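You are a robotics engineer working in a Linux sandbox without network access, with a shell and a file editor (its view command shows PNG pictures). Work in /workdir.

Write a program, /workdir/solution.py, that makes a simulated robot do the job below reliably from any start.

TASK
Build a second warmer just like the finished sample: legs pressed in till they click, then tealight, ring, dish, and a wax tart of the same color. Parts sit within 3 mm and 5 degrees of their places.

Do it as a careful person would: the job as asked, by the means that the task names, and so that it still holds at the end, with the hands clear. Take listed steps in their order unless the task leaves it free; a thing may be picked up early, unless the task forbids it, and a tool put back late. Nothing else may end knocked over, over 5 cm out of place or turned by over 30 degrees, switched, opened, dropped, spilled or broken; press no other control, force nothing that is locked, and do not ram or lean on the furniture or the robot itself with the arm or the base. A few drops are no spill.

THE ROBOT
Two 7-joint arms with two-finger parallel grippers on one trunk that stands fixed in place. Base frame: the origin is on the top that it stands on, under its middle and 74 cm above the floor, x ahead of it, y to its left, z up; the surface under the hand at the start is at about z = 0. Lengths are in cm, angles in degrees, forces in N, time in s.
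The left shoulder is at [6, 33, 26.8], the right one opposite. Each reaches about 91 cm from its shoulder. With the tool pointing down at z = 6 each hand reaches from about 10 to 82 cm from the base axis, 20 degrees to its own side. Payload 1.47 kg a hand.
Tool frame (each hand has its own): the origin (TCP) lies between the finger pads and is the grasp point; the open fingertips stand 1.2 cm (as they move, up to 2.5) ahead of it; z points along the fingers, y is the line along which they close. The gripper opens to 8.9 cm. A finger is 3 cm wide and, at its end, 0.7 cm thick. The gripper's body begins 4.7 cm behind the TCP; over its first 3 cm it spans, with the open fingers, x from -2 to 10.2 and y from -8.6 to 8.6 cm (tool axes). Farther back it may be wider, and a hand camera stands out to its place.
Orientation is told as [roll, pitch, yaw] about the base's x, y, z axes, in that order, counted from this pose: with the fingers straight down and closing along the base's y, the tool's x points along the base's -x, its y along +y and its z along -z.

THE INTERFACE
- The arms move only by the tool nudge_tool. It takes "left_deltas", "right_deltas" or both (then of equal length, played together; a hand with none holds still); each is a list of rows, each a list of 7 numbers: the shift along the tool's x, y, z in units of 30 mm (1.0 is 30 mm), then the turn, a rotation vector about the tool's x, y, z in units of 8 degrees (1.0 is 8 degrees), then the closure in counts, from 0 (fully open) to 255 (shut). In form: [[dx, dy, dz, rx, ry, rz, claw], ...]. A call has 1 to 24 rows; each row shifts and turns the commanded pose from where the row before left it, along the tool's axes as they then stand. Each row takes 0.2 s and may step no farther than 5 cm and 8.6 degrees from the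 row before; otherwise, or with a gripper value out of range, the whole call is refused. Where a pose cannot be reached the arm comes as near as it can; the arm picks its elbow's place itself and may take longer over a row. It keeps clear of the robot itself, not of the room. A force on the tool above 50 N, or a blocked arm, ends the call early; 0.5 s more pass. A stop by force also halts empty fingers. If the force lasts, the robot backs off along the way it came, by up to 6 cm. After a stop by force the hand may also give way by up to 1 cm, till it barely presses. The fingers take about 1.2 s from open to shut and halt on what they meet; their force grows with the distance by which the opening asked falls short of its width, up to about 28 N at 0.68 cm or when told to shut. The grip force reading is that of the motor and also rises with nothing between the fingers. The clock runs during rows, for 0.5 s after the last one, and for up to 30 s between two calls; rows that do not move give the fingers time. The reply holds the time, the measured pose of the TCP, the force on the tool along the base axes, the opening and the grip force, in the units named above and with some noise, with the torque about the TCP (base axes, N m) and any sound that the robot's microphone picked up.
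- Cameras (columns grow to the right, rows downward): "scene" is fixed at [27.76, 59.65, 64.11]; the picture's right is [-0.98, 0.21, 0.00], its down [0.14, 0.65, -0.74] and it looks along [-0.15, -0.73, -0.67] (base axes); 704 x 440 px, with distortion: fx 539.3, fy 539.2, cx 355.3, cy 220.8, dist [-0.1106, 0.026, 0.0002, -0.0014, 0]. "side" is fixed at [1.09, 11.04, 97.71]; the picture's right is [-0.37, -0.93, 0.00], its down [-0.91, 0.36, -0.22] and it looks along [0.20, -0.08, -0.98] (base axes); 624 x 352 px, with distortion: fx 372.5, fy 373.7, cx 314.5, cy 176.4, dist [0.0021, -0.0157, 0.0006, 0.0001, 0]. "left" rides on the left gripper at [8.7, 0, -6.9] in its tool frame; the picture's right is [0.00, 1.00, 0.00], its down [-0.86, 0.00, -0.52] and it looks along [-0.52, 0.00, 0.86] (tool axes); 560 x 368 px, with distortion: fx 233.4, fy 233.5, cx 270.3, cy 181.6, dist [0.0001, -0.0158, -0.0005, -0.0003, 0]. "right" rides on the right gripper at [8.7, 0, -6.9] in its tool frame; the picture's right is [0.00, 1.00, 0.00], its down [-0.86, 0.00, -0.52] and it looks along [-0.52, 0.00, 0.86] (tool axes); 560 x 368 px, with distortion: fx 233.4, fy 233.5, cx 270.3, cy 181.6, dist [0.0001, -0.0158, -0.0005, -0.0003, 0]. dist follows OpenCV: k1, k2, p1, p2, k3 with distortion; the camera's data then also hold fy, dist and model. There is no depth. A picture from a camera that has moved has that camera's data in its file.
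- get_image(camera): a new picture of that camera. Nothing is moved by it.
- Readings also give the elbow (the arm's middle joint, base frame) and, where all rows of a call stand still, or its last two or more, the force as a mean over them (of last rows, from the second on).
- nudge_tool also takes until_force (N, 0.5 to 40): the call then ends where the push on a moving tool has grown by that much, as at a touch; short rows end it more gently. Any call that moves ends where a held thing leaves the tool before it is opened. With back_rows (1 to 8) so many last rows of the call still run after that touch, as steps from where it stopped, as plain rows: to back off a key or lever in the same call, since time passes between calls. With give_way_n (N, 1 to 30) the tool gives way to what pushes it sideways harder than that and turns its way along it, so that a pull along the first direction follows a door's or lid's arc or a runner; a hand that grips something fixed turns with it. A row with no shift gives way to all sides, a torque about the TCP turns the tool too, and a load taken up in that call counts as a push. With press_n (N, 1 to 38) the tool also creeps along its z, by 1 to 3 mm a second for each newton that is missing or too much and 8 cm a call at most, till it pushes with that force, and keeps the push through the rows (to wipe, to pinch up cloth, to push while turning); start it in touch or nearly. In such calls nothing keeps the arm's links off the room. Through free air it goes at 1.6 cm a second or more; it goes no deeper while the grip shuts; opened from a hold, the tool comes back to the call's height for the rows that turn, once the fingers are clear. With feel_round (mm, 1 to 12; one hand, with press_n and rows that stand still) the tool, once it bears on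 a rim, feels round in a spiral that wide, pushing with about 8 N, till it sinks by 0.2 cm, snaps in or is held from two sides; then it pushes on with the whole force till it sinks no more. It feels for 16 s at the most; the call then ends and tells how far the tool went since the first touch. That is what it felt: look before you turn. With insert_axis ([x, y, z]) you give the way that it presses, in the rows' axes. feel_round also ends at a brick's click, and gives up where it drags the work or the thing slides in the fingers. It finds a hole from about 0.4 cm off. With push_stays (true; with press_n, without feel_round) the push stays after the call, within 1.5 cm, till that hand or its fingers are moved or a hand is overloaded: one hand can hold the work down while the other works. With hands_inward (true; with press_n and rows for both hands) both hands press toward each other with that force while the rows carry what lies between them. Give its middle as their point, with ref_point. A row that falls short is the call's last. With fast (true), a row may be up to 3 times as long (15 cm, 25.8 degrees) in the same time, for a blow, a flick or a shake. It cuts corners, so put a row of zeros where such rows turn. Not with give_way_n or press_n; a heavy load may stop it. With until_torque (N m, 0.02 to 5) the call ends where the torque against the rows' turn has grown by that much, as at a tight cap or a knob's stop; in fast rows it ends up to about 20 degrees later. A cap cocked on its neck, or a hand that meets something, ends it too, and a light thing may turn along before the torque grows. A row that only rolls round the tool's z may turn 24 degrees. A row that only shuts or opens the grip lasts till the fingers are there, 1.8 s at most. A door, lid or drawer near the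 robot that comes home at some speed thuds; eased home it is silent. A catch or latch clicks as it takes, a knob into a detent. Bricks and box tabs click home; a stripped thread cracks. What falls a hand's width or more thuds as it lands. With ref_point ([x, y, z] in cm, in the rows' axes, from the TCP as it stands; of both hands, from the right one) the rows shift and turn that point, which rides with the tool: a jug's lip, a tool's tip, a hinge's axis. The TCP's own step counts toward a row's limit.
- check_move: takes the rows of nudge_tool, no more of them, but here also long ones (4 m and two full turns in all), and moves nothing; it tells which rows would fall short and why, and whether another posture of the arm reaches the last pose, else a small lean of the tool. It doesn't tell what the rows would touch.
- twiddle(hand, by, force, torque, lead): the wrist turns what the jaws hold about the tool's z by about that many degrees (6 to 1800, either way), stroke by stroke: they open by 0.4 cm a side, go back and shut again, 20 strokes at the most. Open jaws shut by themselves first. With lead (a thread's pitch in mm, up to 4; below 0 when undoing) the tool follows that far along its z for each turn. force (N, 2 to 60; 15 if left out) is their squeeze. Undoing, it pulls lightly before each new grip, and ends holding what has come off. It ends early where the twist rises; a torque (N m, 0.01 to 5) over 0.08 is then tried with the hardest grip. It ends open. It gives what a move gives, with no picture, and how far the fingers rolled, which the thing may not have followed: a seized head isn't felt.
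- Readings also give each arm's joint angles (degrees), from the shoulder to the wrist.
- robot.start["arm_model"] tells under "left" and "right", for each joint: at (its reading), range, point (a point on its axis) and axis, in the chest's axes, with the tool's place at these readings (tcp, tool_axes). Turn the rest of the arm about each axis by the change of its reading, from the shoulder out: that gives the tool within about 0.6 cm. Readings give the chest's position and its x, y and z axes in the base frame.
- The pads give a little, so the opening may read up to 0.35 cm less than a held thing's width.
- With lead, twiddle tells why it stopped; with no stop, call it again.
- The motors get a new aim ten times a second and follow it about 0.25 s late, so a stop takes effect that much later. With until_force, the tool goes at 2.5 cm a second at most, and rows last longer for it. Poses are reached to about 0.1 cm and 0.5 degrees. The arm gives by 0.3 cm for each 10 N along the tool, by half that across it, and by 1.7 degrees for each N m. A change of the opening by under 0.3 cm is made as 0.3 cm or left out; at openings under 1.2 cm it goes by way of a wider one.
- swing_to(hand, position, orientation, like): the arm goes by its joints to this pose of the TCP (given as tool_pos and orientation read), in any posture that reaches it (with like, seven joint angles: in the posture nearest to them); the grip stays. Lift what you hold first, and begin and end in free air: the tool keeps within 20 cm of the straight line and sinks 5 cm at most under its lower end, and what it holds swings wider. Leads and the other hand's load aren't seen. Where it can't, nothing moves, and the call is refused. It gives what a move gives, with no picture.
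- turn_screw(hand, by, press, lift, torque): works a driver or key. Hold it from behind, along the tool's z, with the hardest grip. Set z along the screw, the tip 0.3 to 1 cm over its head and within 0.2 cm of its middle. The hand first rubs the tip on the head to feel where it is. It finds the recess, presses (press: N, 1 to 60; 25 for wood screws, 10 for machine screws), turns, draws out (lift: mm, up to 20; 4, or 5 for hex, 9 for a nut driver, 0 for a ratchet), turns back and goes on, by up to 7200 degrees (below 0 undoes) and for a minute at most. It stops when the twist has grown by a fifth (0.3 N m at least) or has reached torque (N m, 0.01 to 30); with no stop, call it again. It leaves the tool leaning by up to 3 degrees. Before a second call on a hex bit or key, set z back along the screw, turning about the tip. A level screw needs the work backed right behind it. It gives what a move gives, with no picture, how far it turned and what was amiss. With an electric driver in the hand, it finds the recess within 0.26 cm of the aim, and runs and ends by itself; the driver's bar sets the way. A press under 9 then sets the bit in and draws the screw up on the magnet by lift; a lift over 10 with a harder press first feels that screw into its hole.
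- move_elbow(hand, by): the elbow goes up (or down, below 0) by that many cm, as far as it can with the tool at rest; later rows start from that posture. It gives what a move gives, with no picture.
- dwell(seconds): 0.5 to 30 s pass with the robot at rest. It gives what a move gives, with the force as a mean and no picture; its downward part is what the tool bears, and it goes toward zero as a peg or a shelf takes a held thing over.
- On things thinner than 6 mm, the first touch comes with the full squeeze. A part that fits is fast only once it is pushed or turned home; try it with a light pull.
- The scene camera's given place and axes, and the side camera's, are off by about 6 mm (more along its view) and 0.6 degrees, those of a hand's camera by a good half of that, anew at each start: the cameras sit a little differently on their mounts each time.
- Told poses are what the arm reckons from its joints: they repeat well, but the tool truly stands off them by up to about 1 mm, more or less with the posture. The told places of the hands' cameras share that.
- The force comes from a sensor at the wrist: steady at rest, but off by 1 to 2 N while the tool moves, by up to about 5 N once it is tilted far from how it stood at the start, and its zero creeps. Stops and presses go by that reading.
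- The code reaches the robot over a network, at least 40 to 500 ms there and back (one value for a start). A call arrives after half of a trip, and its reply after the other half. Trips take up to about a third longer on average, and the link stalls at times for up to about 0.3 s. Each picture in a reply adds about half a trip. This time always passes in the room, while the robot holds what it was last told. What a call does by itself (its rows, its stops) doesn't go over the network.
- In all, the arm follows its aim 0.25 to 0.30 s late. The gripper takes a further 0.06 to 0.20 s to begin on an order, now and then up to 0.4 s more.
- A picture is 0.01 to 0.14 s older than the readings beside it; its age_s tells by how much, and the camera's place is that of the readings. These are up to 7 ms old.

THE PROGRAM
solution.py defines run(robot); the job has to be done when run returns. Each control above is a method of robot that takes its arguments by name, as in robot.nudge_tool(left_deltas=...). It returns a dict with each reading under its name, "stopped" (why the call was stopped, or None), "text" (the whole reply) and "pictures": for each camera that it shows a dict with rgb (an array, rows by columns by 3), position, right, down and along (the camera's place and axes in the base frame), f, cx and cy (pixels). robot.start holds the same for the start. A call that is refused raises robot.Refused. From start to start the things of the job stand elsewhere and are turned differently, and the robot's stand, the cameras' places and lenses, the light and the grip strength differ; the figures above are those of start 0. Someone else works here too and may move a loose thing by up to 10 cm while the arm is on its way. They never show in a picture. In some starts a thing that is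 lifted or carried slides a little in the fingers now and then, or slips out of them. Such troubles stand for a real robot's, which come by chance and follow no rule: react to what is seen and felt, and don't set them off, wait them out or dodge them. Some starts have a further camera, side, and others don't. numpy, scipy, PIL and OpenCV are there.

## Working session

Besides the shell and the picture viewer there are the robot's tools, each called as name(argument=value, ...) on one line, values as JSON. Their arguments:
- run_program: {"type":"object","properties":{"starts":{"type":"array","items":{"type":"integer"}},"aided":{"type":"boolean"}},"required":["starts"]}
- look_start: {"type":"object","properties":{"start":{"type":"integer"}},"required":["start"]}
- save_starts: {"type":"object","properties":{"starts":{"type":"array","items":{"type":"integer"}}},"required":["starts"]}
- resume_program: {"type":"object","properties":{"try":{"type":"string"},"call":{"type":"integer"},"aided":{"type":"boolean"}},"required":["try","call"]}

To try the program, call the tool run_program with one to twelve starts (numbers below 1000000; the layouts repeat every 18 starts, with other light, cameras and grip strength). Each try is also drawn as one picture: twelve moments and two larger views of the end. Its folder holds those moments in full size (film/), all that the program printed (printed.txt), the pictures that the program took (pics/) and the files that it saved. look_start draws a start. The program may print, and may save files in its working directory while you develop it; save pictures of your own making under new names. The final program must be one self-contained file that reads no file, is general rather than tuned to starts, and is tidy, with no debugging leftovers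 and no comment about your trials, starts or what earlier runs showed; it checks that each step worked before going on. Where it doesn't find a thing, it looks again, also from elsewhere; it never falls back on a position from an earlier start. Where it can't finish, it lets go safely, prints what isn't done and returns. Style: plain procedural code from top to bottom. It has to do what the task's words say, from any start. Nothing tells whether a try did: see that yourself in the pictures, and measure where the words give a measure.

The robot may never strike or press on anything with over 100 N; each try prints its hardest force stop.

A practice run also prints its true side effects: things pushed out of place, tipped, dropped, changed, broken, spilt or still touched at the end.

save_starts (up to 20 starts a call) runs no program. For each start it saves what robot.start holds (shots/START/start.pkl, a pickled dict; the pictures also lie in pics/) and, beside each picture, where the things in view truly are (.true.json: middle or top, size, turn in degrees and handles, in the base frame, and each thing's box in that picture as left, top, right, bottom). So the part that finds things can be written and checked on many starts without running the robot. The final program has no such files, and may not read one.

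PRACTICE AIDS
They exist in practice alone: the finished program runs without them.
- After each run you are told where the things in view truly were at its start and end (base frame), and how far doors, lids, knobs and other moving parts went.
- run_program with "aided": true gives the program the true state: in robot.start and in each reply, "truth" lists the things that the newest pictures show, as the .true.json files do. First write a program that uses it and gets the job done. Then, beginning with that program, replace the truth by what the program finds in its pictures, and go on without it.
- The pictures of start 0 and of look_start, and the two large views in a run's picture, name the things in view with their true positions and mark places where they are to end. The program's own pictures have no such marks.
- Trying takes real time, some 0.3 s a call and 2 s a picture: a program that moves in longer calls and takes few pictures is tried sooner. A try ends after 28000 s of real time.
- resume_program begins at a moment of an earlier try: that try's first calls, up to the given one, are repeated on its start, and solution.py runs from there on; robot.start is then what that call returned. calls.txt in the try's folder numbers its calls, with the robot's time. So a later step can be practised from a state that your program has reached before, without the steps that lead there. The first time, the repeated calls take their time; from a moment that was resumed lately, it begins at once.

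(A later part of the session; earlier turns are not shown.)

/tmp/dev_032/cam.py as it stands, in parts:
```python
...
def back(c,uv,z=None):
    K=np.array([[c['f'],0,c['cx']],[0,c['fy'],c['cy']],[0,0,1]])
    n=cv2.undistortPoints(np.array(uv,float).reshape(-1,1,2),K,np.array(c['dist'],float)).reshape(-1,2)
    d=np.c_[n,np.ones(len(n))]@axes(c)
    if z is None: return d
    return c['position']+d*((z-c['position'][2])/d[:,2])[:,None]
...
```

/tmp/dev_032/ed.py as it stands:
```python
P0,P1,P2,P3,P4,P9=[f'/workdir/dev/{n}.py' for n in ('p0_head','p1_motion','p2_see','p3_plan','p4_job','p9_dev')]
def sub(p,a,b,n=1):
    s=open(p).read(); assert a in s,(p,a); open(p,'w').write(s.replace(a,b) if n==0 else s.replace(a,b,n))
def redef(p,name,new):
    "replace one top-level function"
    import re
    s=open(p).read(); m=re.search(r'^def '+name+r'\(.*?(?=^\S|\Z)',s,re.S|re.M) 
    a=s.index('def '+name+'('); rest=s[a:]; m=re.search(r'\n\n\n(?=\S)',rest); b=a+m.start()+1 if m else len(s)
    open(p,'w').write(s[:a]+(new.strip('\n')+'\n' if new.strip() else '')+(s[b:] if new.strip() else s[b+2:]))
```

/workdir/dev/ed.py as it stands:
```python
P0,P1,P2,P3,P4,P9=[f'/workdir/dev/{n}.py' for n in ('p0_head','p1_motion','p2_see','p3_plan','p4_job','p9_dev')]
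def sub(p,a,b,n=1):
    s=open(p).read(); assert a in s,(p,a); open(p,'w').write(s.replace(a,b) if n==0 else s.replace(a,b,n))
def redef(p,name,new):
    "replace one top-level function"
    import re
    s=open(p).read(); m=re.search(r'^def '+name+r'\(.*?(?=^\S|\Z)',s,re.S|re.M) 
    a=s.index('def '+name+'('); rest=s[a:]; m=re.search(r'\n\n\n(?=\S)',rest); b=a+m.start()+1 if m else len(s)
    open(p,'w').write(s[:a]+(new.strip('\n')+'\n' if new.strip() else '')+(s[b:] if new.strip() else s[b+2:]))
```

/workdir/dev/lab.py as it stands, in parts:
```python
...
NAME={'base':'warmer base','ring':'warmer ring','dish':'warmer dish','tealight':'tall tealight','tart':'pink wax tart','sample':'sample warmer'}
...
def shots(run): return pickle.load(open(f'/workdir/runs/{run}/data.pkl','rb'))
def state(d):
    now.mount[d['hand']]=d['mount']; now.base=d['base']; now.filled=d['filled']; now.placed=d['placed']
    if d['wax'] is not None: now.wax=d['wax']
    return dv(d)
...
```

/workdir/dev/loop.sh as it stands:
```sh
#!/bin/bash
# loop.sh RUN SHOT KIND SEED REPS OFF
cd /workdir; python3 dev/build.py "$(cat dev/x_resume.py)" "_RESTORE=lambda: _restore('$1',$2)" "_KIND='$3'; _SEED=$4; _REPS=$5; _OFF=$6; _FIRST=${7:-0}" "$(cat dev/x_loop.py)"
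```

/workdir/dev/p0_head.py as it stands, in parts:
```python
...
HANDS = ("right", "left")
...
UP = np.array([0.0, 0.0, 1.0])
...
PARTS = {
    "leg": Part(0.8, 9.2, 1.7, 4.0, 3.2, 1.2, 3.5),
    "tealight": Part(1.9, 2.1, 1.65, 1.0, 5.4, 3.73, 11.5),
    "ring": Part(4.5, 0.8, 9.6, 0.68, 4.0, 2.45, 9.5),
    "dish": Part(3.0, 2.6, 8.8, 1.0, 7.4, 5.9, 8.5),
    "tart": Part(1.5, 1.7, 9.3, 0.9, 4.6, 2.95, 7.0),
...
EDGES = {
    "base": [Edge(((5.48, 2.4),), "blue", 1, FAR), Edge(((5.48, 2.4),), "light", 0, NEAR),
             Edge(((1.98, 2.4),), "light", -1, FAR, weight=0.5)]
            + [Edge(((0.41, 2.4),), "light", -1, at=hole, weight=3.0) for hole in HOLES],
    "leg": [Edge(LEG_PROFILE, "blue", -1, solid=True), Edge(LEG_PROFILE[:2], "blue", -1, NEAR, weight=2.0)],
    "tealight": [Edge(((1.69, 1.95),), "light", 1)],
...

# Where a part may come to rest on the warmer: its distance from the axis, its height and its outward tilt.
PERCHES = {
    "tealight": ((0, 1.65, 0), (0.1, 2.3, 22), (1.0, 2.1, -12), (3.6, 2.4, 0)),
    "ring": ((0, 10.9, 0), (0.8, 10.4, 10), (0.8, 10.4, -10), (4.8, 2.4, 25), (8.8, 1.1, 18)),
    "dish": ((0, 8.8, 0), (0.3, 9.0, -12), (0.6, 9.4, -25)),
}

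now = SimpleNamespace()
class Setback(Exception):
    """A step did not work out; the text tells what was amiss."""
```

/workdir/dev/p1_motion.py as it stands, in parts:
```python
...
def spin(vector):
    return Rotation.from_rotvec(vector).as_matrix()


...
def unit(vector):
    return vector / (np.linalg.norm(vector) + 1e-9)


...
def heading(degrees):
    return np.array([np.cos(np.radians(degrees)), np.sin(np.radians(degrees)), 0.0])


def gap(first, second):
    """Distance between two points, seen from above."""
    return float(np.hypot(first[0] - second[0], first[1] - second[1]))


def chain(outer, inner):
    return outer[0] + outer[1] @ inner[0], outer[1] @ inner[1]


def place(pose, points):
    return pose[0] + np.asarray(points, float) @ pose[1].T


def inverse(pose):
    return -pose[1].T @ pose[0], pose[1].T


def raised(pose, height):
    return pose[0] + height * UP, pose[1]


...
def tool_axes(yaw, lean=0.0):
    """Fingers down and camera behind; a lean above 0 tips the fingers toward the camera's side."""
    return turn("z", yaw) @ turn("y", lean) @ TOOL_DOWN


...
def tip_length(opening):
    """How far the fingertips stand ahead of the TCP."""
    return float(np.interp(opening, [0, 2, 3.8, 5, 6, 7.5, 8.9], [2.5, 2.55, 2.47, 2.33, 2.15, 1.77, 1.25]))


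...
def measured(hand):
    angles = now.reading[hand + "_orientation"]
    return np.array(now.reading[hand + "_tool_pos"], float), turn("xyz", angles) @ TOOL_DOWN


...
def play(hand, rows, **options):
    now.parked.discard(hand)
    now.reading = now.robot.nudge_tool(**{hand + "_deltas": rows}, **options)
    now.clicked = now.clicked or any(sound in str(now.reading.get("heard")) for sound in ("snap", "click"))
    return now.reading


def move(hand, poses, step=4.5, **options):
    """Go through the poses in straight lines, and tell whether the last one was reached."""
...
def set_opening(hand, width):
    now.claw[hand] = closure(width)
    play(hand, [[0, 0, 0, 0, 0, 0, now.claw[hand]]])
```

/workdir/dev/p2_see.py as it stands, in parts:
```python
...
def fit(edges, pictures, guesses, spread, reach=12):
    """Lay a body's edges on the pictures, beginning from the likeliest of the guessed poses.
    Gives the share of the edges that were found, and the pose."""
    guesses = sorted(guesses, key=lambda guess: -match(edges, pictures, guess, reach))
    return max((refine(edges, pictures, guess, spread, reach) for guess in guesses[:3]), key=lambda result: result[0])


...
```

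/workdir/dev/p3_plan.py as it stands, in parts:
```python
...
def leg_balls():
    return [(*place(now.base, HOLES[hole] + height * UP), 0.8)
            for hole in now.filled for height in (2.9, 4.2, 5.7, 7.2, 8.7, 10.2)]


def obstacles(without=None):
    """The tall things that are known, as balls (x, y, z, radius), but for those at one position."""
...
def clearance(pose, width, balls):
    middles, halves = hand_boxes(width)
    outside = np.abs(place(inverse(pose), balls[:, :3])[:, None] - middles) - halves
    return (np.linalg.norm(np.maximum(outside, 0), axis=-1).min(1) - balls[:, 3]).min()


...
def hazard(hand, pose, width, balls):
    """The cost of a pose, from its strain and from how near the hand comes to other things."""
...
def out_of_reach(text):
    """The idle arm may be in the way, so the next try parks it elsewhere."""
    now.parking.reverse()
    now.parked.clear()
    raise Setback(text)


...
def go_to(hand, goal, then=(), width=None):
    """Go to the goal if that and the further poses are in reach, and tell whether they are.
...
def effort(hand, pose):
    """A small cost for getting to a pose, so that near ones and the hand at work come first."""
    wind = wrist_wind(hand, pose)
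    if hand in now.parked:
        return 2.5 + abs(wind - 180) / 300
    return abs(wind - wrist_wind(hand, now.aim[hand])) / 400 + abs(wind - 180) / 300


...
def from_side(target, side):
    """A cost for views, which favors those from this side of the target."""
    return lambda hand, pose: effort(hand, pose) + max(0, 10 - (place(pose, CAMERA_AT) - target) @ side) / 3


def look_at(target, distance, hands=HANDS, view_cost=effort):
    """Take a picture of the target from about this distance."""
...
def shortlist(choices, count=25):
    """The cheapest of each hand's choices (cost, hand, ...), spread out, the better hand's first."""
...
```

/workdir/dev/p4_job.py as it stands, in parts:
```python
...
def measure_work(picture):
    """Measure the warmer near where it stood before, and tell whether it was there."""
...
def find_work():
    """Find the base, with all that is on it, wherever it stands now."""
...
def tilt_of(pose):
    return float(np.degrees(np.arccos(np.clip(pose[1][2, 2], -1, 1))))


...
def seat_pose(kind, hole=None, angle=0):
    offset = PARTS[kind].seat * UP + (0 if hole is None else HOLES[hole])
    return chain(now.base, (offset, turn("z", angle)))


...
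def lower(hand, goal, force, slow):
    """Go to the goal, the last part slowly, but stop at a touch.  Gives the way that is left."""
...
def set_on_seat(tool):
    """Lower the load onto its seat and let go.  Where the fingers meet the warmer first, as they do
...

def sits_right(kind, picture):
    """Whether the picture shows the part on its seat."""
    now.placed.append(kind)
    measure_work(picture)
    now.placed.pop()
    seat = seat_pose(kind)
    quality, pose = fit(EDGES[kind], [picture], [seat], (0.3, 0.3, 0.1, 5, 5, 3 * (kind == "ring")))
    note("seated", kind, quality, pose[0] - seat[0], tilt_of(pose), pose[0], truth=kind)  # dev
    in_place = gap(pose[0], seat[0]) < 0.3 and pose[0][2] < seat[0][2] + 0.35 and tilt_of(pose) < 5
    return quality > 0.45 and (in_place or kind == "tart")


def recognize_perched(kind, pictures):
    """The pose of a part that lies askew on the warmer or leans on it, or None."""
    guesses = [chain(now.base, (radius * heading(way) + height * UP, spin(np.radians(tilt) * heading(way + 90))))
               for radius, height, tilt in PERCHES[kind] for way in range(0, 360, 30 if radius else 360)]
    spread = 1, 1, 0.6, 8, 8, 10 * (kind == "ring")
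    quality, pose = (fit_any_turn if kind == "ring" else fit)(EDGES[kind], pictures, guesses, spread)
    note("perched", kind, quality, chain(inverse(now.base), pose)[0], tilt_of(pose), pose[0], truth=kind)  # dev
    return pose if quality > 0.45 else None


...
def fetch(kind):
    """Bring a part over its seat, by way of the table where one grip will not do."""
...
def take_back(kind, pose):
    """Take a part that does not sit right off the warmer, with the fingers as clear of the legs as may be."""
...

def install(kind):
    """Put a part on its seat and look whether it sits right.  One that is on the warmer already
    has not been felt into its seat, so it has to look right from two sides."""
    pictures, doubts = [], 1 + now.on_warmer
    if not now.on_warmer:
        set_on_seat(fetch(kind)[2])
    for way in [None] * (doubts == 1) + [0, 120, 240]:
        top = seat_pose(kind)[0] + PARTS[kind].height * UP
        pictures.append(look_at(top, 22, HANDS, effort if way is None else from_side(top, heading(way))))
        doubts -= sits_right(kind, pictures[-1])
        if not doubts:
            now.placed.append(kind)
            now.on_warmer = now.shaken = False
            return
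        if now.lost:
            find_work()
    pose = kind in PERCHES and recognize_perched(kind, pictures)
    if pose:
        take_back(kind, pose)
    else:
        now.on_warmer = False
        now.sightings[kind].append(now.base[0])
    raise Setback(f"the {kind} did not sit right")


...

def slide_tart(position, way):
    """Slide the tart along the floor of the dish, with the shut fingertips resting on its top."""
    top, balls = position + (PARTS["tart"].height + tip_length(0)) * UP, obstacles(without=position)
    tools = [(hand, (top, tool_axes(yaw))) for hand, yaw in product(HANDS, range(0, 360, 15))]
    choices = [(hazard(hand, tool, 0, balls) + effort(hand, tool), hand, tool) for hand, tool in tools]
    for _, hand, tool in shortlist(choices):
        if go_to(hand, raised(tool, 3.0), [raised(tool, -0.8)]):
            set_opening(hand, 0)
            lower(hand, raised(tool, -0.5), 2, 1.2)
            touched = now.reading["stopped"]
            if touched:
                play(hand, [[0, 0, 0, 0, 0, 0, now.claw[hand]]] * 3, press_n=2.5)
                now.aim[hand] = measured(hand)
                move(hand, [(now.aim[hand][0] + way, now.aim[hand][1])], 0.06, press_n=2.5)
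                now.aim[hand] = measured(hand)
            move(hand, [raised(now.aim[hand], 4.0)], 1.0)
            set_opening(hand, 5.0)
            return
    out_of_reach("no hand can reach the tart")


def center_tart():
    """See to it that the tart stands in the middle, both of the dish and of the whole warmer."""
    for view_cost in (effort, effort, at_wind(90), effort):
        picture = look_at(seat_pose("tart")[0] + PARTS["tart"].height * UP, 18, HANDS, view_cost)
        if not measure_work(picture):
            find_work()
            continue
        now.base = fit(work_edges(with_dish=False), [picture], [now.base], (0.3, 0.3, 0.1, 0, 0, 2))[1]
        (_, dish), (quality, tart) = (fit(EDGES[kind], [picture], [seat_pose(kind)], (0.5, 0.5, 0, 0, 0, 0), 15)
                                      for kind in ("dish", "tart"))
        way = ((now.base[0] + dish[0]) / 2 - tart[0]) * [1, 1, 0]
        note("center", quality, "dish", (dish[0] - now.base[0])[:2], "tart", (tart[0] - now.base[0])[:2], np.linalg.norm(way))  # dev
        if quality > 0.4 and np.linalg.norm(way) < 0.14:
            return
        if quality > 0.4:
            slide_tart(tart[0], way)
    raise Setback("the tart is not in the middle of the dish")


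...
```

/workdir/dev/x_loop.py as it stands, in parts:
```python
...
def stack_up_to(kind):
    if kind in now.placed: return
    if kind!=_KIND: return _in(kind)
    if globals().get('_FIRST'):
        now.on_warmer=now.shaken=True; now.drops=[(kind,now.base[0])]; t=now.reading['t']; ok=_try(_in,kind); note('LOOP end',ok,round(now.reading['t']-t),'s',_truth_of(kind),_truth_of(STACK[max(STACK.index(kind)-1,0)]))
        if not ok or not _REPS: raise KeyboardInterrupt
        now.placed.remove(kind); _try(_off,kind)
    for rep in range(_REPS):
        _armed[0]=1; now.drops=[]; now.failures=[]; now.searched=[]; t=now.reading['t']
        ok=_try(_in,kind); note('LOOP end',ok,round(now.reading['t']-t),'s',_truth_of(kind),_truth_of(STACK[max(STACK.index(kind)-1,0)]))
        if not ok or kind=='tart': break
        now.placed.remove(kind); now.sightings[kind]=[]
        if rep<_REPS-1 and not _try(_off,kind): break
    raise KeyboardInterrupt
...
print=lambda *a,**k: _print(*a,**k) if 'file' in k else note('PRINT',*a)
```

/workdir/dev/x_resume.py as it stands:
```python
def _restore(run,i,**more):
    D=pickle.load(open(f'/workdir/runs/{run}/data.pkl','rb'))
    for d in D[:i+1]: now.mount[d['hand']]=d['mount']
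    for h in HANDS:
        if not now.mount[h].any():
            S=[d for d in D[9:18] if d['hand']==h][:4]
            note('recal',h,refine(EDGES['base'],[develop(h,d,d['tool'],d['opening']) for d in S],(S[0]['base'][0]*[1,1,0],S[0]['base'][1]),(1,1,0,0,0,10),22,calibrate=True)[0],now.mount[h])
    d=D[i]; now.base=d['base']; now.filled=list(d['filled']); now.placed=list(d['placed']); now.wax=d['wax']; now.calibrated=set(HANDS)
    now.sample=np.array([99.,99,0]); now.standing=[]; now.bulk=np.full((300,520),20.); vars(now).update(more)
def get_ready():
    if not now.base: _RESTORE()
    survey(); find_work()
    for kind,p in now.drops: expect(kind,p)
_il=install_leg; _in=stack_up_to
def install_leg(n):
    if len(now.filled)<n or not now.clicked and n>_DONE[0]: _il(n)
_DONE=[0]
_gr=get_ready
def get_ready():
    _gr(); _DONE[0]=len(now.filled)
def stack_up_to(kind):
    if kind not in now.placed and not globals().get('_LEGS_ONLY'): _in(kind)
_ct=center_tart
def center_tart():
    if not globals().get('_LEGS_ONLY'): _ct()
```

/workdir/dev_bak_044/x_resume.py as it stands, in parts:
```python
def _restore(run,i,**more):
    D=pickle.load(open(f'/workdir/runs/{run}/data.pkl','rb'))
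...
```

```bash
cd /workdir && cp -r dev dev_bak_069 && python3 - <<'E'
import sys; sys.path.insert(0,'dev')
from ed import *
sub(P0,'''# Where a part may come to rest on the warmer: its distance from the axis, its height and its outward tilt.
PERCHES = {
    "tealight": ((0, 1.65, 0), (0.1, 2.3, 22), (1.0, 2.1, -12), (3.6, 2.4, 0)),
    "ring": ((0, 10.9, 0), (0.8, 10.4, 10), (0.8, 10.4, -10), (4.8, 2.4, 25), (8.8, 1.1, 18)),
    "dish": ((0, 8.8, 0), (0.3, 9.0, -12), (0.6, 9.4, -25)),
}''','''# Where else a part may come to rest on the warmer: its distance from the axis, its height and its outward tilt.
PERCHES = {
    "tealight": ((0.7, 2.2, -22), (1.0, 2.1, -12), (3.6, 2.4, 0)),
    "ring": ((0, 10.9, 0), (0.8, 10.4, 10), (0.8, 10.4, -10), (4.8, 2.4, 25), (8.8, 1.1, 18)),
    "dish": ((0.3, 9.0, -12), (0.6, 9.4, -25)),
    "tart": (),
}''')
redef(P4,'sits_right','''
def is_seated(kind, pose):
    """Whether a part at this pose is on its seat.  The tart's place in the dish is seen to at the end."""
    seat = seat_pose(kind)[0]
    return kind == "tart" or (gap(pose[0], seat) < 0.3 and pose[0][2] < seat[2] + 0.35 and tilt_of(pose) < 5)


def look_at_seat(kind, way=None):
    """A picture of the part's seat, from this way or any, with the warmer measured anew."""
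    top = seat_pose(kind)[0] + PARTS[kind].height * UP
    picture = look_at(top, 22, HANDS, effort if way is None else from_side(top, heading(way)))
    now.placed.append(kind)
    measure_work(picture)
    now.placed.pop()
    if now.lost:
        find_work()
    return picture


def sits_right(kind):
    """Whether one look shows the part on its seat."""
    picture = look_at_seat(kind)
    quality, pose = fit(EDGES[kind], [picture], [seat_pose(kind)], (0.3, 0.3, 0.1, 5, 5, 3 * (kind == "ring")))
    note("seated", kind, quality, pose[0] - seat_pose(kind)[0], tilt_of(pose), pose[0], truth=kind)  # dev
    return quality > 0.45 and is_seated(kind, pose)
''')
redef(P4,'recognize_perched','''
def recognize_on_warmer(kind, pictures):
    """The pose of a part that is on its seat, lies askew on the warmer or leans on it, or None."""
    guesses = [chain(now.base, (radius * heading(way) + height * UP, spin(np.radians(tilt) * heading(way + 90))))
               for radius, height, tilt in PERCHES[kind] for way in range(0, 360, 30 if radius else 360)]
    spread, fitter = (1, 1, 0.6, 8, 8, 10 * (kind == "ring")), fit_any_turn if kind == "ring" else fit
    quality, pose = fitter(EDGES[kind], pictures, [seat_pose(kind), *guesses], spread)
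    note("on warmer", kind, quality, chain(inverse(now.base), pose)[0], tilt_of(pose), pose[0], truth=kind)  # dev
    return pose if quality > 0.45 else None
''')
redef(P4,'install','''
def install(kind):
    """Put a part on its seat and look whether it sits right.  In doubt, or where it was not felt
    into its seat, it is looked at from all round; one that lies askew is slid in or taken back."""
    felt_in = not now.on_warmer
    if felt_in:
        set_on_seat(fetch(kind)[2])
    if not (felt_in and sits_right(kind)):
        pose = recognize_on_warmer(kind, [look_at_seat(kind, way) for way in (0, 120, 240)])
        if not pose:
            now.on_warmer = False
            now.sightings[kind].append(now.base[0])
            raise Setback(f"the {kind} is not on the warmer")
        if not is_seated(kind, pose):
            way = (now.base[0] - pose[0]) * [1, 1, 0]
            if kind == "tealight" and np.linalg.norm(way) < 1.5:
                slide(place(pose, PARTS[kind].height * UP) + unit(UP - pose[1][:, 2]) + 0.2 * UP, 1.3 * way)
            else:
                take_back(kind, pose)
            raise Setback(f"the {kind} did not sit right")
    now.placed.append(kind)
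    now.on_warmer = now.shaken = False
''')
redef(P4,'slide_tart','''
def slide(top, way):
    """Slide a part on the warmer a little, with the shut fingertips resting on this point of its top."""
    balls, legs, hover, choices = obstacles(without=top), np.array(leg_balls()), 14.0 - top[2], []
    for hand, yaw in product(HANDS, range(0, 360, 15)):
        tool = top + tip_length(0) * UP, tool_axes(yaw)
        room = min(clearance((tool[0] + shift, tool[1]), 0, legs) for shift in (4 * UP, way - 0.5 * UP))
        choices.append((hazard(hand, tool, 0, balls) + effort(hand, tool) + 6 * max(0, 0.3 - room), hand, tool))
    for _, hand, tool in shortlist(choices):
        if go_to(hand, raised(tool, hover), [raised(tool, -0.8)]):
            set_opening(hand, 0)
            lower(hand, raised(tool, -0.5), 2, 1.2)
            note("slide", _, top, way, measured(hand)[0] - tool[0], bool(now.reading["stopped"]))  # dev
            if now.reading["stopped"]:
                play(hand, [[0, 0, 0, 0, 0, 0, now.claw[hand]]] * 3, press_n=2.5)
                now.aim[hand] = measured(hand)
                move(hand, [(now.aim[hand][0] + way, now.aim[hand][1])], 0.06, press_n=2.5)
                now.aim[hand] = measured(hand)
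            move(hand, [raised(now.aim[hand], hover + 1)], 1.0)
            set_opening(hand, 5.0)
            return
    out_of_reach("no hand can reach into the warmer")
''')
sub(P4,'slide_tart(tart[0], way)','slide(tart[0] + PARTS["tart"].height * UP, way)')
E
cat > /tmp/t1.py <<'E'
exec(open('/workdir/dev/lab.py').read())
def tr(d,kind):
    t=[t for t in d['truth'] or [] if t['name']==NAME[kind]]
    return t and (np.array(t[0]['centre'])-now.base[0]*[1,1,0],t[0]['tilt'])
for run,kind,groups in (('069_start191','tealight',[(12,13),(16,17,18),(20,21,22),(28,29,30),(40,41,42),(44,45),(48,49,50),(12,),(44,)]),('068_start191','dish',[(12,13),(16,17),(20,21),(24,25),(28,29)]),('067_start191','ring',[(39,),(54,),(43,44,46),(70,71,72),(83,84,86),(58,59,60)])):
    D=shots(run)
    for g in groups:
        for d in D[:g[-1]+1]: now.mount[d['hand']]=d['mount']
        P=[state(D[i]) for i in g]; now.base=D[g[-1]+1]['base'] if g[-1]+1<len(D) else D[g[-1]]['base']
        log=[]
        def note(*a,truth=None): log.append(a)
        pose=recognize_on_warmer(kind,P)
        print(kind,g,'q %.2f'%log[-1][2],log[-1][3],'tilt %.1f'%log[-1][4],pose and is_seated(kind,pose),'| true',tr(D[g[-1]],kind))
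E
python3 /tmp/t1.py
```

```text
tealight (12, 13) q 0.83 [-0.01 -0.05  1.52] tilt 1.9 True | true (array([-0.03, -0.13,  2.7 ]), 0)
tealight (16, 17, 18) q 0.82 [0.49 0.41 2.16] tilt 18.2 False | true (array([ 0.23, -0.03,  3.2 ]), 22)
tealight (20, 21, 22) q 0.86 [0.69 0.58 2.33] tilt 23.6 False | true (array([0.36, 0.1 , 3.3 ]), 25)
tealight (28, 29, 30) q 0.85 [0.66 0.59 2.29] tilt 23.1 False | true (array([ 0.42, -0.02,  3.3 ]), 25)
tealight (40, 41, 42) q 0.76 [ 0.27 -0.94  2.32] tilt 24.5 False | true (array([-0.12, -0.74,  3.3 ]), 26)
tealight (44, 45) q 0.82 [-0.1  -0.03  1.49] tilt 1.7 True | true (array([-0.11, -0.14,  2.7 ]), 0)
tealight (48, 49, 50) q 0.83 [0.56 0.17 2.11] tilt 18.3 False | true (array([ 0.2, -0.2,  3.2]), 20)
tealight (12,) q 0.70 [-0.25 -0.26  1.71] tilt 14.8 False | true (array([-0.  , -0.14,  2.7 ]), 0)
tealight (44,) q 0.66 [-0.52 -0.02  1.61] tilt 17.1 False | true (array([-0.08, -0.11,  2.7 ]), 0)
dish (12, 13) q 0.95 [ 0.04 -0.06  8.69] tilt 0.4 True | true (array([-0.08, -0.11, 10.1 ]), 0)
dish (16, 17) q 0.94 [ 0.02 -0.03  8.75] tilt 0.2 True | true (array([-0.07, -0.03, 10.1 ]), 0)
dish (20, 21) q 0.94 [-0.03  0.08  8.95] tilt 0.4 True | true (array([-0.07,  0.08, 10.1 ]), 0)
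dish (24, 25) q 0.94 [0.03 0.   8.75] tilt 0.4 True | true (array([-0.03, -0.  , 10.1 ]), 0)
dish (28, 29) q 0.94 [0.   0.   8.82] tilt 0.5 True | true (array([-0.08,  0.03, 10.1 ]), 0)
ring (39,) q 0.84 [ 0.02 -0.03  9.66] tilt 0.8 True | true (array([-0.01, -0.14, 10.  ]), 0)
ring (54,) q 0.86 [ 0.02 -0.    9.64] tilt 0.8 True | true (array([ 0.01, -0.18, 10.  ]), 0)
ring (43, 44, 46) q 0.83 [ 0.74  0.2  10.94] tilt 0.2 False | true (array([ 0.69, -0.31, 11.3 ]), 0)
ring (70, 71, 72) q 0.80 [ 0.41  0.22 10.61] tilt 11.4 False | true (array([ 0.41, -0.06, 10.9 ]), 169)
ring (83, 84, 86) q 0.73 [-2.31  4.31  2.4 ] tilt 25.5 False | true (array([-0.46,  4.9 ,  2.7 ]), 155)
ring (58, 59, 60) q 0.19 [-0.42 -0.36  9.25] tilt 14.4 None | true []
```

```bash
cd /workdir && bash dev/loop.sh 055_start191 26 tealight 3 5 0.6
```

```text
2124 lines
```

resume_program(try="055_start191", call=191, aided=true)

```text
start 191: the program ran to its end; ended at 692 s after 303 calls; force stops 0; side effects: none; picture: runs/070_start191/film.png
truly, at the start (base frame, cm): warmer base middle [24.2, -8.1, 1.2], turned 5.0 degrees; tall tealight middle [24.8, 5.4, 1.1], turned -36.0 degrees; warmer ring middle [38.1, -26.7, 0.4], turned 52.0 degrees; warmer dish middle [23.6, -46.9, 1.3], turned 127.0 degrees; pink wax tart middle [52.5, 12.6, 0.9], turned -79.0 degrees; brass leg middle [33.1, 16.3, 5.9], turned -79.0 degrees; brass leg middle [34.0, 11.4, 5.9], turned -79.0 degrees; brass leg middle [35.0, 6.5, 5.9], turned -79.0 degrees; leg block middle [34.0, 11.4, 1.0], turned -79.0 degrees; sample warmer middle [45.0, -12.0, 7.7], turned -90.0 degrees; green wax tart middle [34.0, -37.0, 0.9], turned -90.0 degrees; ring rest middle [26.5, -27.0, 0.5],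 turned -90.0 degrees; leaflet middle [55.6, -50.0, 13.3], turned 90.0 degrees; teal party t-shirt middle [76.4, 23.0, 0.2], its own corners (two of the hem, then the upper outer ends) [[99.5, 39.7, 0.2], [99.5, 6.4, 0.2], [64.9, -2.2, 0.3], [64.9, 48.2, 0.3]], the middle of its top edge [56.1, 23.0, 0.2], 100% lying open; carousel turntable middle [73.0, -22.0, 10.3], turned 90.0 degrees
truly, at the end (base frame, cm): warmer base middle [24.2, -8.0, 1.2], turned 5.0 degrees; tall tealight middle [24.2, -8.0, 2.7], turned -14.0 degrees; warmer ring middle [38.1, -26.7, 0.4], turned 52.0 degrees; warmer dish middle [23.6, -46.9, 1.3], turned 127.0 degrees; pink wax tart middle [52.5, 12.6, 0.9], turned -79.0 degrees; brass leg middle [23.9, -4.4, 6.3], turned -44.0 degrees; brass leg middle [21.3, -10.1, 6.3], turned -134.0 degrees; brass leg middle [27.5, -9.5, 6.3], turned -105.0 degrees; ring rest middle [26.5, -27.0, 0.5], turned -90.0 degrees; sample warmer middle [45.0, -12.0, 7.7], turned -90.0 degrees; leg block middle [34.0, 11.4, 1.0], turned -79.0 degrees; green wax tart middle [34.0, -37.0, 0.9], turned -90.0 degrees
```

```bash
cd /workdir && d=$(ls -d runs/* | tail -1); grep -v " work \| load \|pregrasp" $d/log.txt | cut -c1-200
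```

```text
272 #-1 recal left 0.93 [-0.17 -0.44 -0.52 -0.00 0.01 -0.00] 
327 #7 survey [45.10 -12.10 0.00] [-0.03 0.39] standing 0 base 0.86 [24. -8.] leg 0.05 [22. -1.] tealight 0.95 [25.  6.] ring 0.96 [ 38. -27.] dish 0.95 [ 24. -47.] tart 0.93 [52. 13.] 
341 #9 recognize tealight 0.85 [24.78 5.52 0.00]  | err [-0.02 0.12 -0.05] tilt 0 yaw 54
346 #9 grip tealight left cost 0.37 yaw -210.00 lean 0.00 crowd 0.01 at [0.40 -0.00 3.57] True 
371 #11 LOOP drop h 4.10 off [0.08 -0.10] rot [-0.00 -0.00 -0.00] -> teal[ 0.1 -0.2  2.7] tilt 0 z [1.6, 3.7] 
371 #11 setback the tealight slipped out of the fingers 
394 #14 on warmer tealight 0.81 [0.01 -0.12 1.62] 2.26 [24.21 -8.06 1.62]  | err [0.01 0.14 -0.03] tilt 0 yaw 45
394 #14 LOOP end True 57 s teal[ 0.1 -0.3  2.7] tilt 0 z [1.6, 3.7] teal[ 0.1 -0.3  2.7] tilt 0 z [1.6, 3.7] 
426 #16 LOOP drop h 8.93 off [0.60 0.04] rot [-0.00 -0.00 -0.00] -> teal[0.3 0.1 3.2] tilt 21 z [1.3, 5.1] 
426 #16 setback the tealight slipped out of the fingers 
449 #19 on warmer tealight 0.82 [0.49 0.43 2.21] 19.44 [24.89 -7.78 2.25]  | err [0.39 0.22 0.10] tilt 21 yaw 38
463 #19 slide 5.91 [25.16 -7.69 4.60] [-0.81 -0.24 -0.00] [0.00 0.04 -0.56] False 
468 #19 setback the tealight did not sit right 
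489 #22 on warmer tealight 0.88 [-0.04 -0.02 1.54] 2.59 [24.23 -7.97 1.59]  | err [0.03 0.13 -0.06] tilt 0 yaw 40
489 #22 LOOP end True 75 s teal[-0.  -0.2  2.7] tilt 0 z [1.6, 3.7] teal[-0.  -0.2  2.7] tilt 0 z [1.6, 3.7] 
519 #24 LOOP drop h 11.50 off [-0.23 0.29] rot [-1.91 7.66 -2.00] -> teal[-0.  -0.2  2.7] tilt 0 z [1.6, 3.7] 
519 #24 setback the tealight slipped out of the fingers 
542 #27 on warmer tealight 0.79 [-0.03 -0.08 1.55] 0.32 [24.20 -8.00 1.56]  | err [-0.00 0.10 -0.09] tilt 0 yaw 44
542 #27 LOOP end True 35 s teal[ 0.  -0.2  2.7] tilt 0 z [1.6, 3.7] teal[ 0.  -0.2  2.7] tilt 0 z [1.6, 3.7] 
572 #29 LOOP drop h 11.24 off [0.33 -0.30] rot [-1.46 4.32 19.35] -> teal[-0.  -0.1  2.7] tilt 0 z [1.6, 3.7] 
572 #29 setback the tealight slipped out of the fingers 
597 #32 on warmer tealight 0.75 [-0.04 -0.05 1.51] 2.14 [24.22 -7.94 1.51]  | err [0.02 0.06 -0.14] tilt 0 yaw 50
597 #32 LOOP end True 35 s teal[-0.  -0.1  2.7] tilt 0 z [1.6, 3.7] teal[-0.  -0.1  2.7] tilt 0 z [1.6, 3.7] 
627 #34 LOOP drop h 11.50 off [-0.15 0.60] rot [-7.09 -2.33 8.83] -> teal[-0.2 -0.   3.2] tilt 20 z [1.3, 5.1] 
627 #34 setback the tealight slipped out of the fingers 
650 #37 on warmer tealight 0.80 [-0.45 0.45 2.16] 19.60 [24.07 -7.26 2.18]  | err [-0.03 0.54 0.03] tilt 20 yaw 72
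664 #37 slide 5.67 [23.96 -7.00 4.53] [0.29 -0.77 -0.00] [-0.03 -0.04 -0.60] False 
668 #37 setback the tealight did not sit right 
690 #40 on warmer tealight 0.89 [-0.02 -0.07 1.51] 1.41 [24.19 -7.90 1.52]  | err [-0.01 0.10 -0.13] tilt 0 yaw 76
690 #40 LOOP end True 74 s teal[ 0.  -0.2  2.7] tilt 0 z [1.6, 3.7] teal[ 0.  -0.2  2.7] tilt 0 z [1.6, 3.7] 
690 #40 cpu 22.86 
```

```bash
cd /workdir && bash dev/loop.sh 055_start191 30 ring 3 5 0.5
```

```text
2124 lines
```

resume_program(try="055_start191", call=223, aided=true)

```text
start 191: the program ran to its end; ended at 1515 s after 823 calls; force stops 0; side effects: wm ring is still touched; wm ring was dropped, not set down; picture: runs/071_start191/film.png
truly, at the start (base frame, cm): warmer base middle [24.2, -8.1, 1.2], turned 5.0 degrees; tall tealight middle [24.8, 5.4, 1.1], turned -36.0 degrees; warmer ring middle [38.1, -26.7, 0.4], turned 52.0 degrees; warmer dish middle [23.6, -46.9, 1.3], turned 127.0 degrees; pink wax tart middle [52.5, 12.6, 0.9], turned -79.0 degrees; brass leg middle [33.1, 16.3, 5.9], turned -79.0 degrees; brass leg middle [34.0, 11.4, 5.9], turned -79.0 degrees; brass leg middle [35.0, 6.5, 5.9], turned -79.0 degrees; leg block middle [34.0, 11.4, 1.0], turned -79.0 degrees; sample warmer middle [45.0, -12.0, 7.7], turned -90.0 degrees; green wax tart middle [34.0, -37.0, 0.9], turned -90.0 degrees; ring rest middle [26.5, -27.0, 0.5], turned -90.0 degrees; leaflet middle [55.6, -50.0, 13.3], turned 90.0 degrees; teal party t-shirt middle [76.4, 23.0, 0.2], its own corners (two of the hem, then the upper outer ends) [[99.5, 39.7, 0.2], [99.5, 6.4, 0.2], [64.9, -2.2, 0.3], [64.9, 48.2, 0.3]], the middle of its top edge [56.1, 23.0, 0.2], 100% lying open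; carousel turntable middle [73.0, -22.0, 10.3], turned 90.0 degrees
truly, at the end (base frame, cm): warmer base middle [23.9, -8.0, 1.2], turned 0.0 degrees; tall tealight middle [25.6, -6.4, 3.5], turned -26.0 degrees; warmer ring middle [28.6, -10.5, 3.8], turned 168.0 degrees; warmer dish middle [23.6, -46.9, 1.3], turned 127.0 degrees; pink wax tart middle [52.5, 12.6, 0.9], turned -79.0 degrees; brass leg middle [23.9, -4.4, 6.3], turned -49.0 degrees; brass leg middle [20.8, -9.8, 6.3], turned -139.0 degrees; brass leg middle [27.1, -9.8, 6.3], turned -110.0 degrees; sample warmer middle [45.0, -12.0, 7.7], turned -90.0 degrees; ring rest middle [26.5, -27.0, 0.5], turned -90.0 degrees; leg block middle [33.8, 12.5, 1.0], turned -76.0 degrees; green wax tart middle [34.0, -37.0, 0.9], turned -90.0 degrees
```

```bash
cd /workdir && d=$(ls -d runs/* | tail -1); grep -v " work \| load \|pregrasp\|feel" $d/log.txt | cut -c1-180
```

```text
316 #-1 recal left 0.93 [-0.17 -0.44 -0.52 -0.00 0.01 -0.00] 
370 #7 survey [45.10 -12.10 0.00] [-0.03 0.39] standing 0 base 0.63 [24. -8.] leg 0.05 [22. -1.] tealight 0.31 [ 76. -64.] ring 0.96 [ 38. -27.] dish 0.95 [ 24. -47.] tart 0.91 [52
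387 #9 recognize ring 0.97 [38.06 -26.58 0.01]  | err [-0.04 0.12 0.01] tilt 0 yaw 22
399 #9 grip ring left cost 2.43 yaw 21.71 lean 0.83 crowd 0.59 at [2.81 -1.63 2.65] True 
423 #11 LOOP drop h 3.62 off [0.21 -0.28] rot [-2.19 -1.04 -12.20] -> ring[-0.4 -0.7 11.3] tilt 0 z [10.9, 11.7] 
423 #11 setback the ring slipped out of the fingers 
460 #17 on warmer ring 0.78 [-0.40 -0.53 10.95] 0.42 [23.59 -8.26 10.96]  | err [-0.01 0.14 0.06] tilt 0 yaw 83
464 #17 take back ring left 0.02 lean 0.42 1.18 11.12 0 
476 #18 setback the ring did not sit right 
493 #19 set down ring left 0.22 [22.00 8.00 0.00] 
515 #22 on warmer tealight 0.79 [0.01 0.01 1.53] 1.72 [24.23 -7.94 1.55]  | err [0.03 0.16 -0.10] tilt 0 yaw 74
522 #23 recognize ring 0.92 [22.01 7.94 0.06]  | err [0.01 0.14 0.06] tilt 0 yaw 0
527 #23 grip ring left cost 0.58 yaw -210.15 lean 0.22 crowd 0.41 at [1.62 2.81 2.65] True 
560 #27 seated ring 0.73 [0.04 0.02 0.03] 0.20 [24.22 -7.91 9.59]  | err [0.02 0.19 -0.01] tilt 0 yaw 95
560 #27 LOOP end True 179 s ring[ 0.1 -0.1 10. ] tilt 0 z [9.6, 10.4] teal[ 0.1 -0.1  2.7] tilt 0 z [1.6, 3.7] 
586 #29 LOOP drop h 7.46 off [1.66 0.11] rot [-2.82 -2.25 -6.68] -> ring[13.  -5.5  0.4] tilt 180 z [0.0, 0.8] 
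586 #29 setback the ring slipped out of the fingers 
615 #33 on warmer ring 0.14 [0.82 -0.12 10.17] 7.57 [24.89 -8.40 10.21]  | err [-8.81 10.00 10.21] tilt 180 yaw 64
615 #33 setback the ring is not on the warmer 
637 #36 on warmer tealight 0.77 [-0.02 0.01 1.52] 2.84 [24.20 -7.92 1.54]  | err [-0.00 0.18 -0.11] tilt 0 yaw 73
646 #37 recognize ring 0.88 [33.82 -18.29 0.09]  | err [0.12 0.11 0.09] tilt 180 yaw 64
654 #37 grip ring left cost 1.77 yaw -265.09 lean 0.25 crowd 0.52 at [1.62 -2.81 2.65] True 
687 #40 seated ring 0.66 [-0.04 -0.00 0.02] 0.62 [24.14 -7.89 9.64]  | err [0.04 0.21 0.04] tilt 180 yaw 35
687 #40 LOOP end True 112 s ring[ 0.  -0.2 10. ] tilt 180 z [9.6, 10.4] teal[ 0.1 -0.2  2.7] tilt 0 z [1.6, 3.7] 
713 #42 LOOP drop h 9.50 off [-0.20 0.24] rot [-1.91 7.66 -2.00] -> ring[5.9 9.4 0.4] tilt 0 z [0.0, 0.8] 
713 #42 setback the ring slipped out of the fingers 
737 #45 on warmer ring 0.88 [5.80 9.55 0.14] 0.42 [33.59 -1.84 0.09]  | err [-0.01 0.16 0.09] tilt 0 yaw 97
744 #45 take back ring left 0.23 lean 0.42 3.81 0.21 0 
760 #46 setback the ring did not sit right 
778 #47 set down ring left 0.23 [46.00 4.00 0.00] 
800 #50 on warmer tealight 0.77 [-0.02 -0.01 1.50] 2.49 [24.14 -7.86 1.54]  | err [0.04 0.14 -0.11] tilt 0 yaw 72
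809 #51 recognize ring 0.95 [46.00 3.95 0.05]  | err [0.10 0.15 0.05] tilt 0 yaw 75
815 #51 grip ring left cost 0.40 yaw -254.88 lean 0.26 crowd 0.16 at [1.62 2.81 2.65] True 
828 #52 setback the ring slipped out of the fingers 
853 #56 on warmer ring 0.73 [4.88 0.58 2.32] 24.22 [28.75 -9.52 2.39]  | err [-0.15 0.28 0.09] tilt 156 yaw 116
853 #56 setback no hand can reach the ring 
892 #60 on warmer ring 0.83 [4.88 0.52 2.48] 23.99 [28.74 -9.71 2.45]  | err [-0.16 0.09 0.15] tilt 156 yaw 116
898 #60 take back ring right 8.34 lean 23.99 -0.51 2.73 0 
907 #61 setback the fingers did not get round the ring 
932 #65 on warmer ring 0.79 [4.88 0.55 2.45] 24.07 [28.66 -9.80 2.43]  | err [-0.14 0.00 0.13] tilt 156 yaw 115
945 #65 take back ring right 9.31 lean 24.07 -0.26 2.05 0 
960 #66 setback the ring did not sit right 
979 #67 set down ring left 0.21 [22.00 16.00 0.00] 
1000 #70 on warmer tealight 0.85 [-0.04 -0.04 1.55] 2.09 [24.03 -8.03 1.57]  | err [0.03 -0.03 -0.08] tilt 0 yaw 70
1008 #71 recognize ring 0.95 [22.08 16.05 -0.07]  | err [0.08 -0.05 -0.07] tilt 180 yaw 0
1014 #71 grip ring right cost 0.55 yaw -90.23 lean 0.44 crowd 0.09 at [1.62 -2.81 2.65] True 
1047 #74 seated ring 0.85 [-0.03 -0.01 0.02] 0.55 [24.00 -8.11 9.54]  | err [0.00 -0.01 -0.06] tilt 180 yaw 33
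1047 #74 LOOP end True 344 s ring[-0. -0. 10.] tilt 180 z [9.6, 10.4] teal[-0.1  0.1  2.7] tilt 0 z [1.6, 3.7] 
1073 #76 LOOP drop h 9.30 off [0.27 -0.25] rot [-1.46 4.32 19.35] -> ring[ 7.3 15.   1.5] tilt 14 z [-0.3, 3.2] 
1073 #76 setback the ring slipped out of the fingers 
1095 #79 on warmer ring 0.14 [-4.36 2.37 2.32] 31.82 [21.34 -3.85 2.26]  | err [-16.16 -5.65 1.16] tilt 14 yaw 60
1095 #79 setback the ring is not on the warmer 
1117 #82 on warmer tealight 0.74 [0.05 -0.05 1.55] 2.37 [24.11 -8.11 1.57]  | err [0.01 -0.01 -0.08] tilt 0 yaw 63
1123 #83 recognize ring 0.15 [19.70 -3.12 0.57]  | err [-17.80 -4.92 -0.53] tilt 14 yaw 60
1123 #83 recognize ring 0.18 [17.09 -11.03 1.16]  | err [-20.41 -12.83 0.06] tilt 14 yaw 60
1181 #93 survey [45.10 -11.80 0.00] [-0.03 0.39] standing 0 base 0.59 [24. -8.] leg 0.09 [ 7. -3.] tealight 0.32 [ 76. -64.] ring 0.94 [38.  2.] dish 0.94 [ 24. -47.] tart 0.95 [52
1194 #94 recognize ring 0.82 [37.57 2.06 1.07]  | err [0.07 0.26 -0.03] tilt 14 yaw 60
1202 #94 grip ring left cost 0.45 yaw -148.42 lean 14.20 crowd 0.00 at [1.62 2.81 2.65] True 
1234 #97 seated ring 0.86 [0.00 0.03 0.01] 0.69 [24.06 -7.82 9.63]  | err [0.06 0.18 0.03] tilt 0 yaw 92
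1234 #97 LOOP end True 171 s ring[ 0.  -0.2 10. ] tilt 0 z [9.6, 10.4] teal[ 0.2 -0.2  2.7] tilt 0 z [1.6, 3.7] 
1259 #99 LOOP drop h 9.50 off [-0.12 0.50] rot [-7.09 -2.33 8.83] -> ring[ 1.6 -2.   6.6] tilt 63 z [2.2, 11.0] 
1259 #99 setback the ring slipped out of the fingers 
1289 #104 on warmer ring 0.14 [-4.22 0.15 2.66] 27.82 [20.35 -5.58 2.68]  | err [-4.05 4.72 -3.52] tilt 63 yaw 83
1289 #104 setback the ring is not on the warmer 
1311 #107 on warmer tealight 0.60 [0.46 1.53 2.28] 1.86 [25.13 -6.71 2.30]  | err [0.03 0.19 -0.15] tilt 0 yaw 77
1320 #107 take back tealight left 7.90 lean 1.86 -0.35 3.52 0 
1335 #108 setback the fingers did not close on the tealight 
1359 #111 on warmer tealight 0.71 [0.75 1.61 2.30] 1.40 [25.42 -6.78 2.36]  | err [0.02 0.22 -0.09] tilt 0 yaw 83
1364 #111 take back tealight left 10.57 lean 1.40 -0.36 3.61 0 
1371 #112 setback the fingers did not get round the tealight 
1396 #115 on warmer tealight 0.57 [0.78 2.13 1.97] 5.05 [25.69 -6.36 2.00]  | err [0.29 0.24 -0.45] tilt 0 yaw 64
1396 #115 setback no hand can reach the tealight 
1431 #118 on warmer tealight 0.56 [0.54 1.92 2.32] 1.28 [25.41 -6.57 2.35]  | err [0.01 0.03 -0.10] tilt 0 yaw 64
1438 #118 take back tealight right 13.46 lean 1.28 -0.36 3.58 0 
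1443 #119 setback the fingers did not get round the tealight 
1463 #122 on warmer tealight 0.55 [0.52 1.87 2.34] 2.43 [25.39 -6.57 2.36]  | err [-0.01 0.03 -0.09] tilt 0 yaw 64
1473 #122 take back tealight right 16.47 lean 2.43 -0.29 3.61 0 
1480 #123 setback the fingers did not get round the tealight 
1502 #126 on warmer tealight 0.59 [0.62 2.15 2.37] 1.35 [25.62 -6.40 2.41]  | err [0.12 -0.00 -0.04] tilt 2 yaw 64
1507 #126 take back tealight right 19.88 lean 1.35 -0.44 3.64 0 
1514 #127 setback the fingers did not get round the tealight 
1514 #127 LOOP end False 265 s ring[5.2 0.1 3.8] tilt 156 z [1.0, 6.5] teal[0.6 2.1 3.5] tilt 3 z [2.3, 4.7] 
1514 #127 cpu 86.57 
```

```bash
cd /workdir; awk '$1>813 && $1<832' runs/071_start191/moves.txt | cut -c1-260; awk '$1>813 && $1<832' runs/071_start191/log.txt | cut -c1-200
```

```text
814.6 left 2 {'until_force': 7} [49.1, 4.79, 10.19] [-0.2, -0.2, 105.2] F [0.6, -0.5, -0.5] w 4.0 q56 -40 56 el 49  
815.6 left 1 {} [49.1, 4.79, 10.22] [-0.2, -0.2, 105.1] F [0.6, -0.6, -0.3] w 4.0 q56 -40 56 el 49  
818.7 left 3 {'until_force': 6} [49.14, 4.76, 5.25] [-0.2, -0.2, 105.1] F [0.4, -0.5, -0.3] w 4.0 q56 -45 51 el 47  
820.2 left 4 {'until_force': 5} [49.12, 4.78, 3.31] [0.2, -0.4, 105.1] F [0.5, -0.5, -0.3] w 4.0 q56 -47 50 el 46  
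822.4 left 7 {'until_force': 4} [49.19, 4.79, 2.71] [0.2, -0.4, 105.1] F [0.7, -0.4, -0.3] w 4.0 q56 -48 49 el 46  
823.9 left 1 {} [49.18, 4.79, 2.71] [0.2, -0.4, 105.6] F [0.3, -0.5, -0.1] w 2.45 q56 -48 49 el 46  
825.3 left 3 {} [49.18, 4.79, 5.67] [0.1, -0.4, 105.6] F [0.8, -0.6, -1.4] w 2.45 q56 -45 52 el 47  
825.3 check left 5 [26.9 -6.  11.5] -236.3 [20, 20, 22, 22, 11] every row is in reach
828.5 left 10 {} [26.78, -6.08, 21.79] [0.3, 0.0, 123.8] F [0.4, -0.6, -0.4] w 0.0 q56 -15 62 el 56 thud stopped in row 10 (left hand): the held thing left the tool; the commanded pose is now the measured one
830.0 left 1 {} [26.8, -6.08, 21.79] [0.4, 0.0, 123.8] F [0.5, -0.6, -0.5] w 3.19 q56 -15 62 el 56  
830.0 check left 3 [26.5 -9.2 22.4] -210.0 [22, 22, 22] every row is in reach
815 #51 grip ring left cost 0.40 yaw -254.88 lean 0.26 crowd 0.16 at [1.62 2.81 2.65] True 
816 #52 pregrasp ring 0.93 [46.02 3.92 0.06]  | err [0.12 0.12 0.06] tilt 0 yaw 75
828 #52 setback the ring slipped out of the fingers 
```

```bash
cd /workdir && sed -i "s/if not ok or kind=='tart': break/if not ok: break\n        if kind=='tart': note('centered',_try(_ct),_truth_of(kind)); break/" dev/x_loop.py && bash dev/loop.sh 055_start191 38 tart 5 1 0.5
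```

```text
2125 lines
```

resume_program(try="055_start191", call=287, aided=true)

```text
start 191: the program ran to its end; ended at 563 s after 109 calls; force stops 0; side effects: none; picture: runs/072_start191/film.png
truly, at the start (base frame, cm): warmer base middle [24.2, -8.1, 1.2], turned 5.0 degrees; tall tealight middle [24.8, 5.4, 1.1], turned -36.0 degrees; warmer ring middle [38.1, -26.7, 0.4], turned 52.0 degrees; warmer dish middle [23.6, -46.9, 1.3], turned 127.0 degrees; pink wax tart middle [52.5, 12.6, 0.9], turned -79.0 degrees; brass leg middle [33.1, 16.3, 5.9], turned -79.0 degrees; brass leg middle [34.0, 11.4, 5.9], turned -79.0 degrees; brass leg middle [35.0, 6.5, 5.9], turned -79.0 degrees; leg block middle [34.0, 11.4, 1.0], turned -79.0 degrees; sample warmer middle [45.0, -12.0, 7.7], turned -90.0 degrees; green wax tart middle [34.0, -37.0, 0.9], turned -90.0 degrees; ring rest middle [26.5, -27.0, 0.5], turned -90.0 degrees; leaflet middle [55.6, -50.0, 13.3], turned 90.0 degrees; teal party t-shirt middle [76.4, 23.0, 0.2], its own corners (two of the hem, then the upper outer ends) [[99.5, 39.7, 0.2], [99.5, 6.4, 0.2], [64.9, -2.2, 0.3], [64.9, 48.2, 0.3]], the middle of its top edge [56.1, 23.0, 0.2], 100% lying open; carousel turntable middle [73.0, -22.0, 10.3], turned 90.0 degrees
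truly, at the end (base frame, cm): warmer base middle [24.2, -8.1, 1.2], turned 5.0 degrees; tall tealight middle [24.2, -8.1, 2.7], turned -16.0 degrees; warmer ring middle [24.2, -8.2, 10.0], turned 5.0 degrees; warmer dish middle [24.2, -8.3, 10.1], turned -107.0 degrees; pink wax tart middle [24.3, -8.2, 10.2], turned 26.0 degrees; brass leg middle [23.9, -4.5, 6.3], turned -44.0 degrees; brass leg middle [21.2, -10.2, 6.3], turned -133.0 degrees; brass leg middle [27.5, -9.6, 6.3], turned -104.0 degrees; sample warmer middle [45.0, -12.0, 7.7], turned -90.0 degrees; ring rest middle [26.5, -27.0, 0.5], turned -90.0 degrees; leg block middle [34.0, 11.4, 1.0], turned -79.0 degrees; green wax tart middle [34.0, -37.0, 0.9], turned -90.0 degrees
```

```bash
cd /workdir && d=$(ls -d runs/* | tail -1); grep -v " work \| load \|pregrasp\|feel" $d/log.txt | cut -c1-180
```

```text
408 #-1 recal left 0.93 [-0.17 -0.44 -0.52 -0.00 0.01 -0.00] 
462 #7 survey [45.10 -12.10 0.00] [-0.03 0.39] standing 0 base 0.39 [25. -8.] tealight 0.31 [ 76. -64.] ring 0.12 [ 57. -39.] dish 0.66 [33. 16.] tart 0.86 [52. 13.] 
480 #9 recognize tart 0.75 [52.60 12.84 0.00]  | err [0.10 0.24 -0.05] tilt 0 yaw 11
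492 #9 grip tart left cost 8.76 yaw 15.00 lean 0.00 crowd 0.07 at [0.00 0.00 3.31] True 
515 #11 LOOP drop h 7.00 off [-0.66 -0.12] rot [3.36 9.09 1.10] -> tart[ 0.2 -0.  10.2] tilt 0 z [9.3, 11.0] 
515 #11 setback the tart slipped out of the fingers 
540 #14 on warmer tart 0.87 [0.16 -0.05 9.49] 2.66 [24.39 -8.09 9.30]  | err [-0.01 0.11 -0.05] tilt 0 yaw 116
540 #14 LOOP end True 67 s tart[ 0.2 -0.1 10.2] tilt 0 z [9.3, 11.0] dish[ 0.1 -0.3 10.1] tilt 0 z [8.8, 11.4] 
545 #15 center 0.81 dish [0.02 -0.12] tart [0.17 -0.05] 0.16 
553 #15 slide 0.03 [24.36 -7.93 10.79] [-0.16 -0.01 -0.00] [-0.01 -0.08 0.15] True 
562 #16 center 0.82 dish [0.08 -0.11] tart [0.14 0.01] 0.12 
562 #16 centered True tart[ 0.2 -0.2 10.2] tilt 0 z [9.3, 11.0] 
562 #16 cpu 11.75 
```

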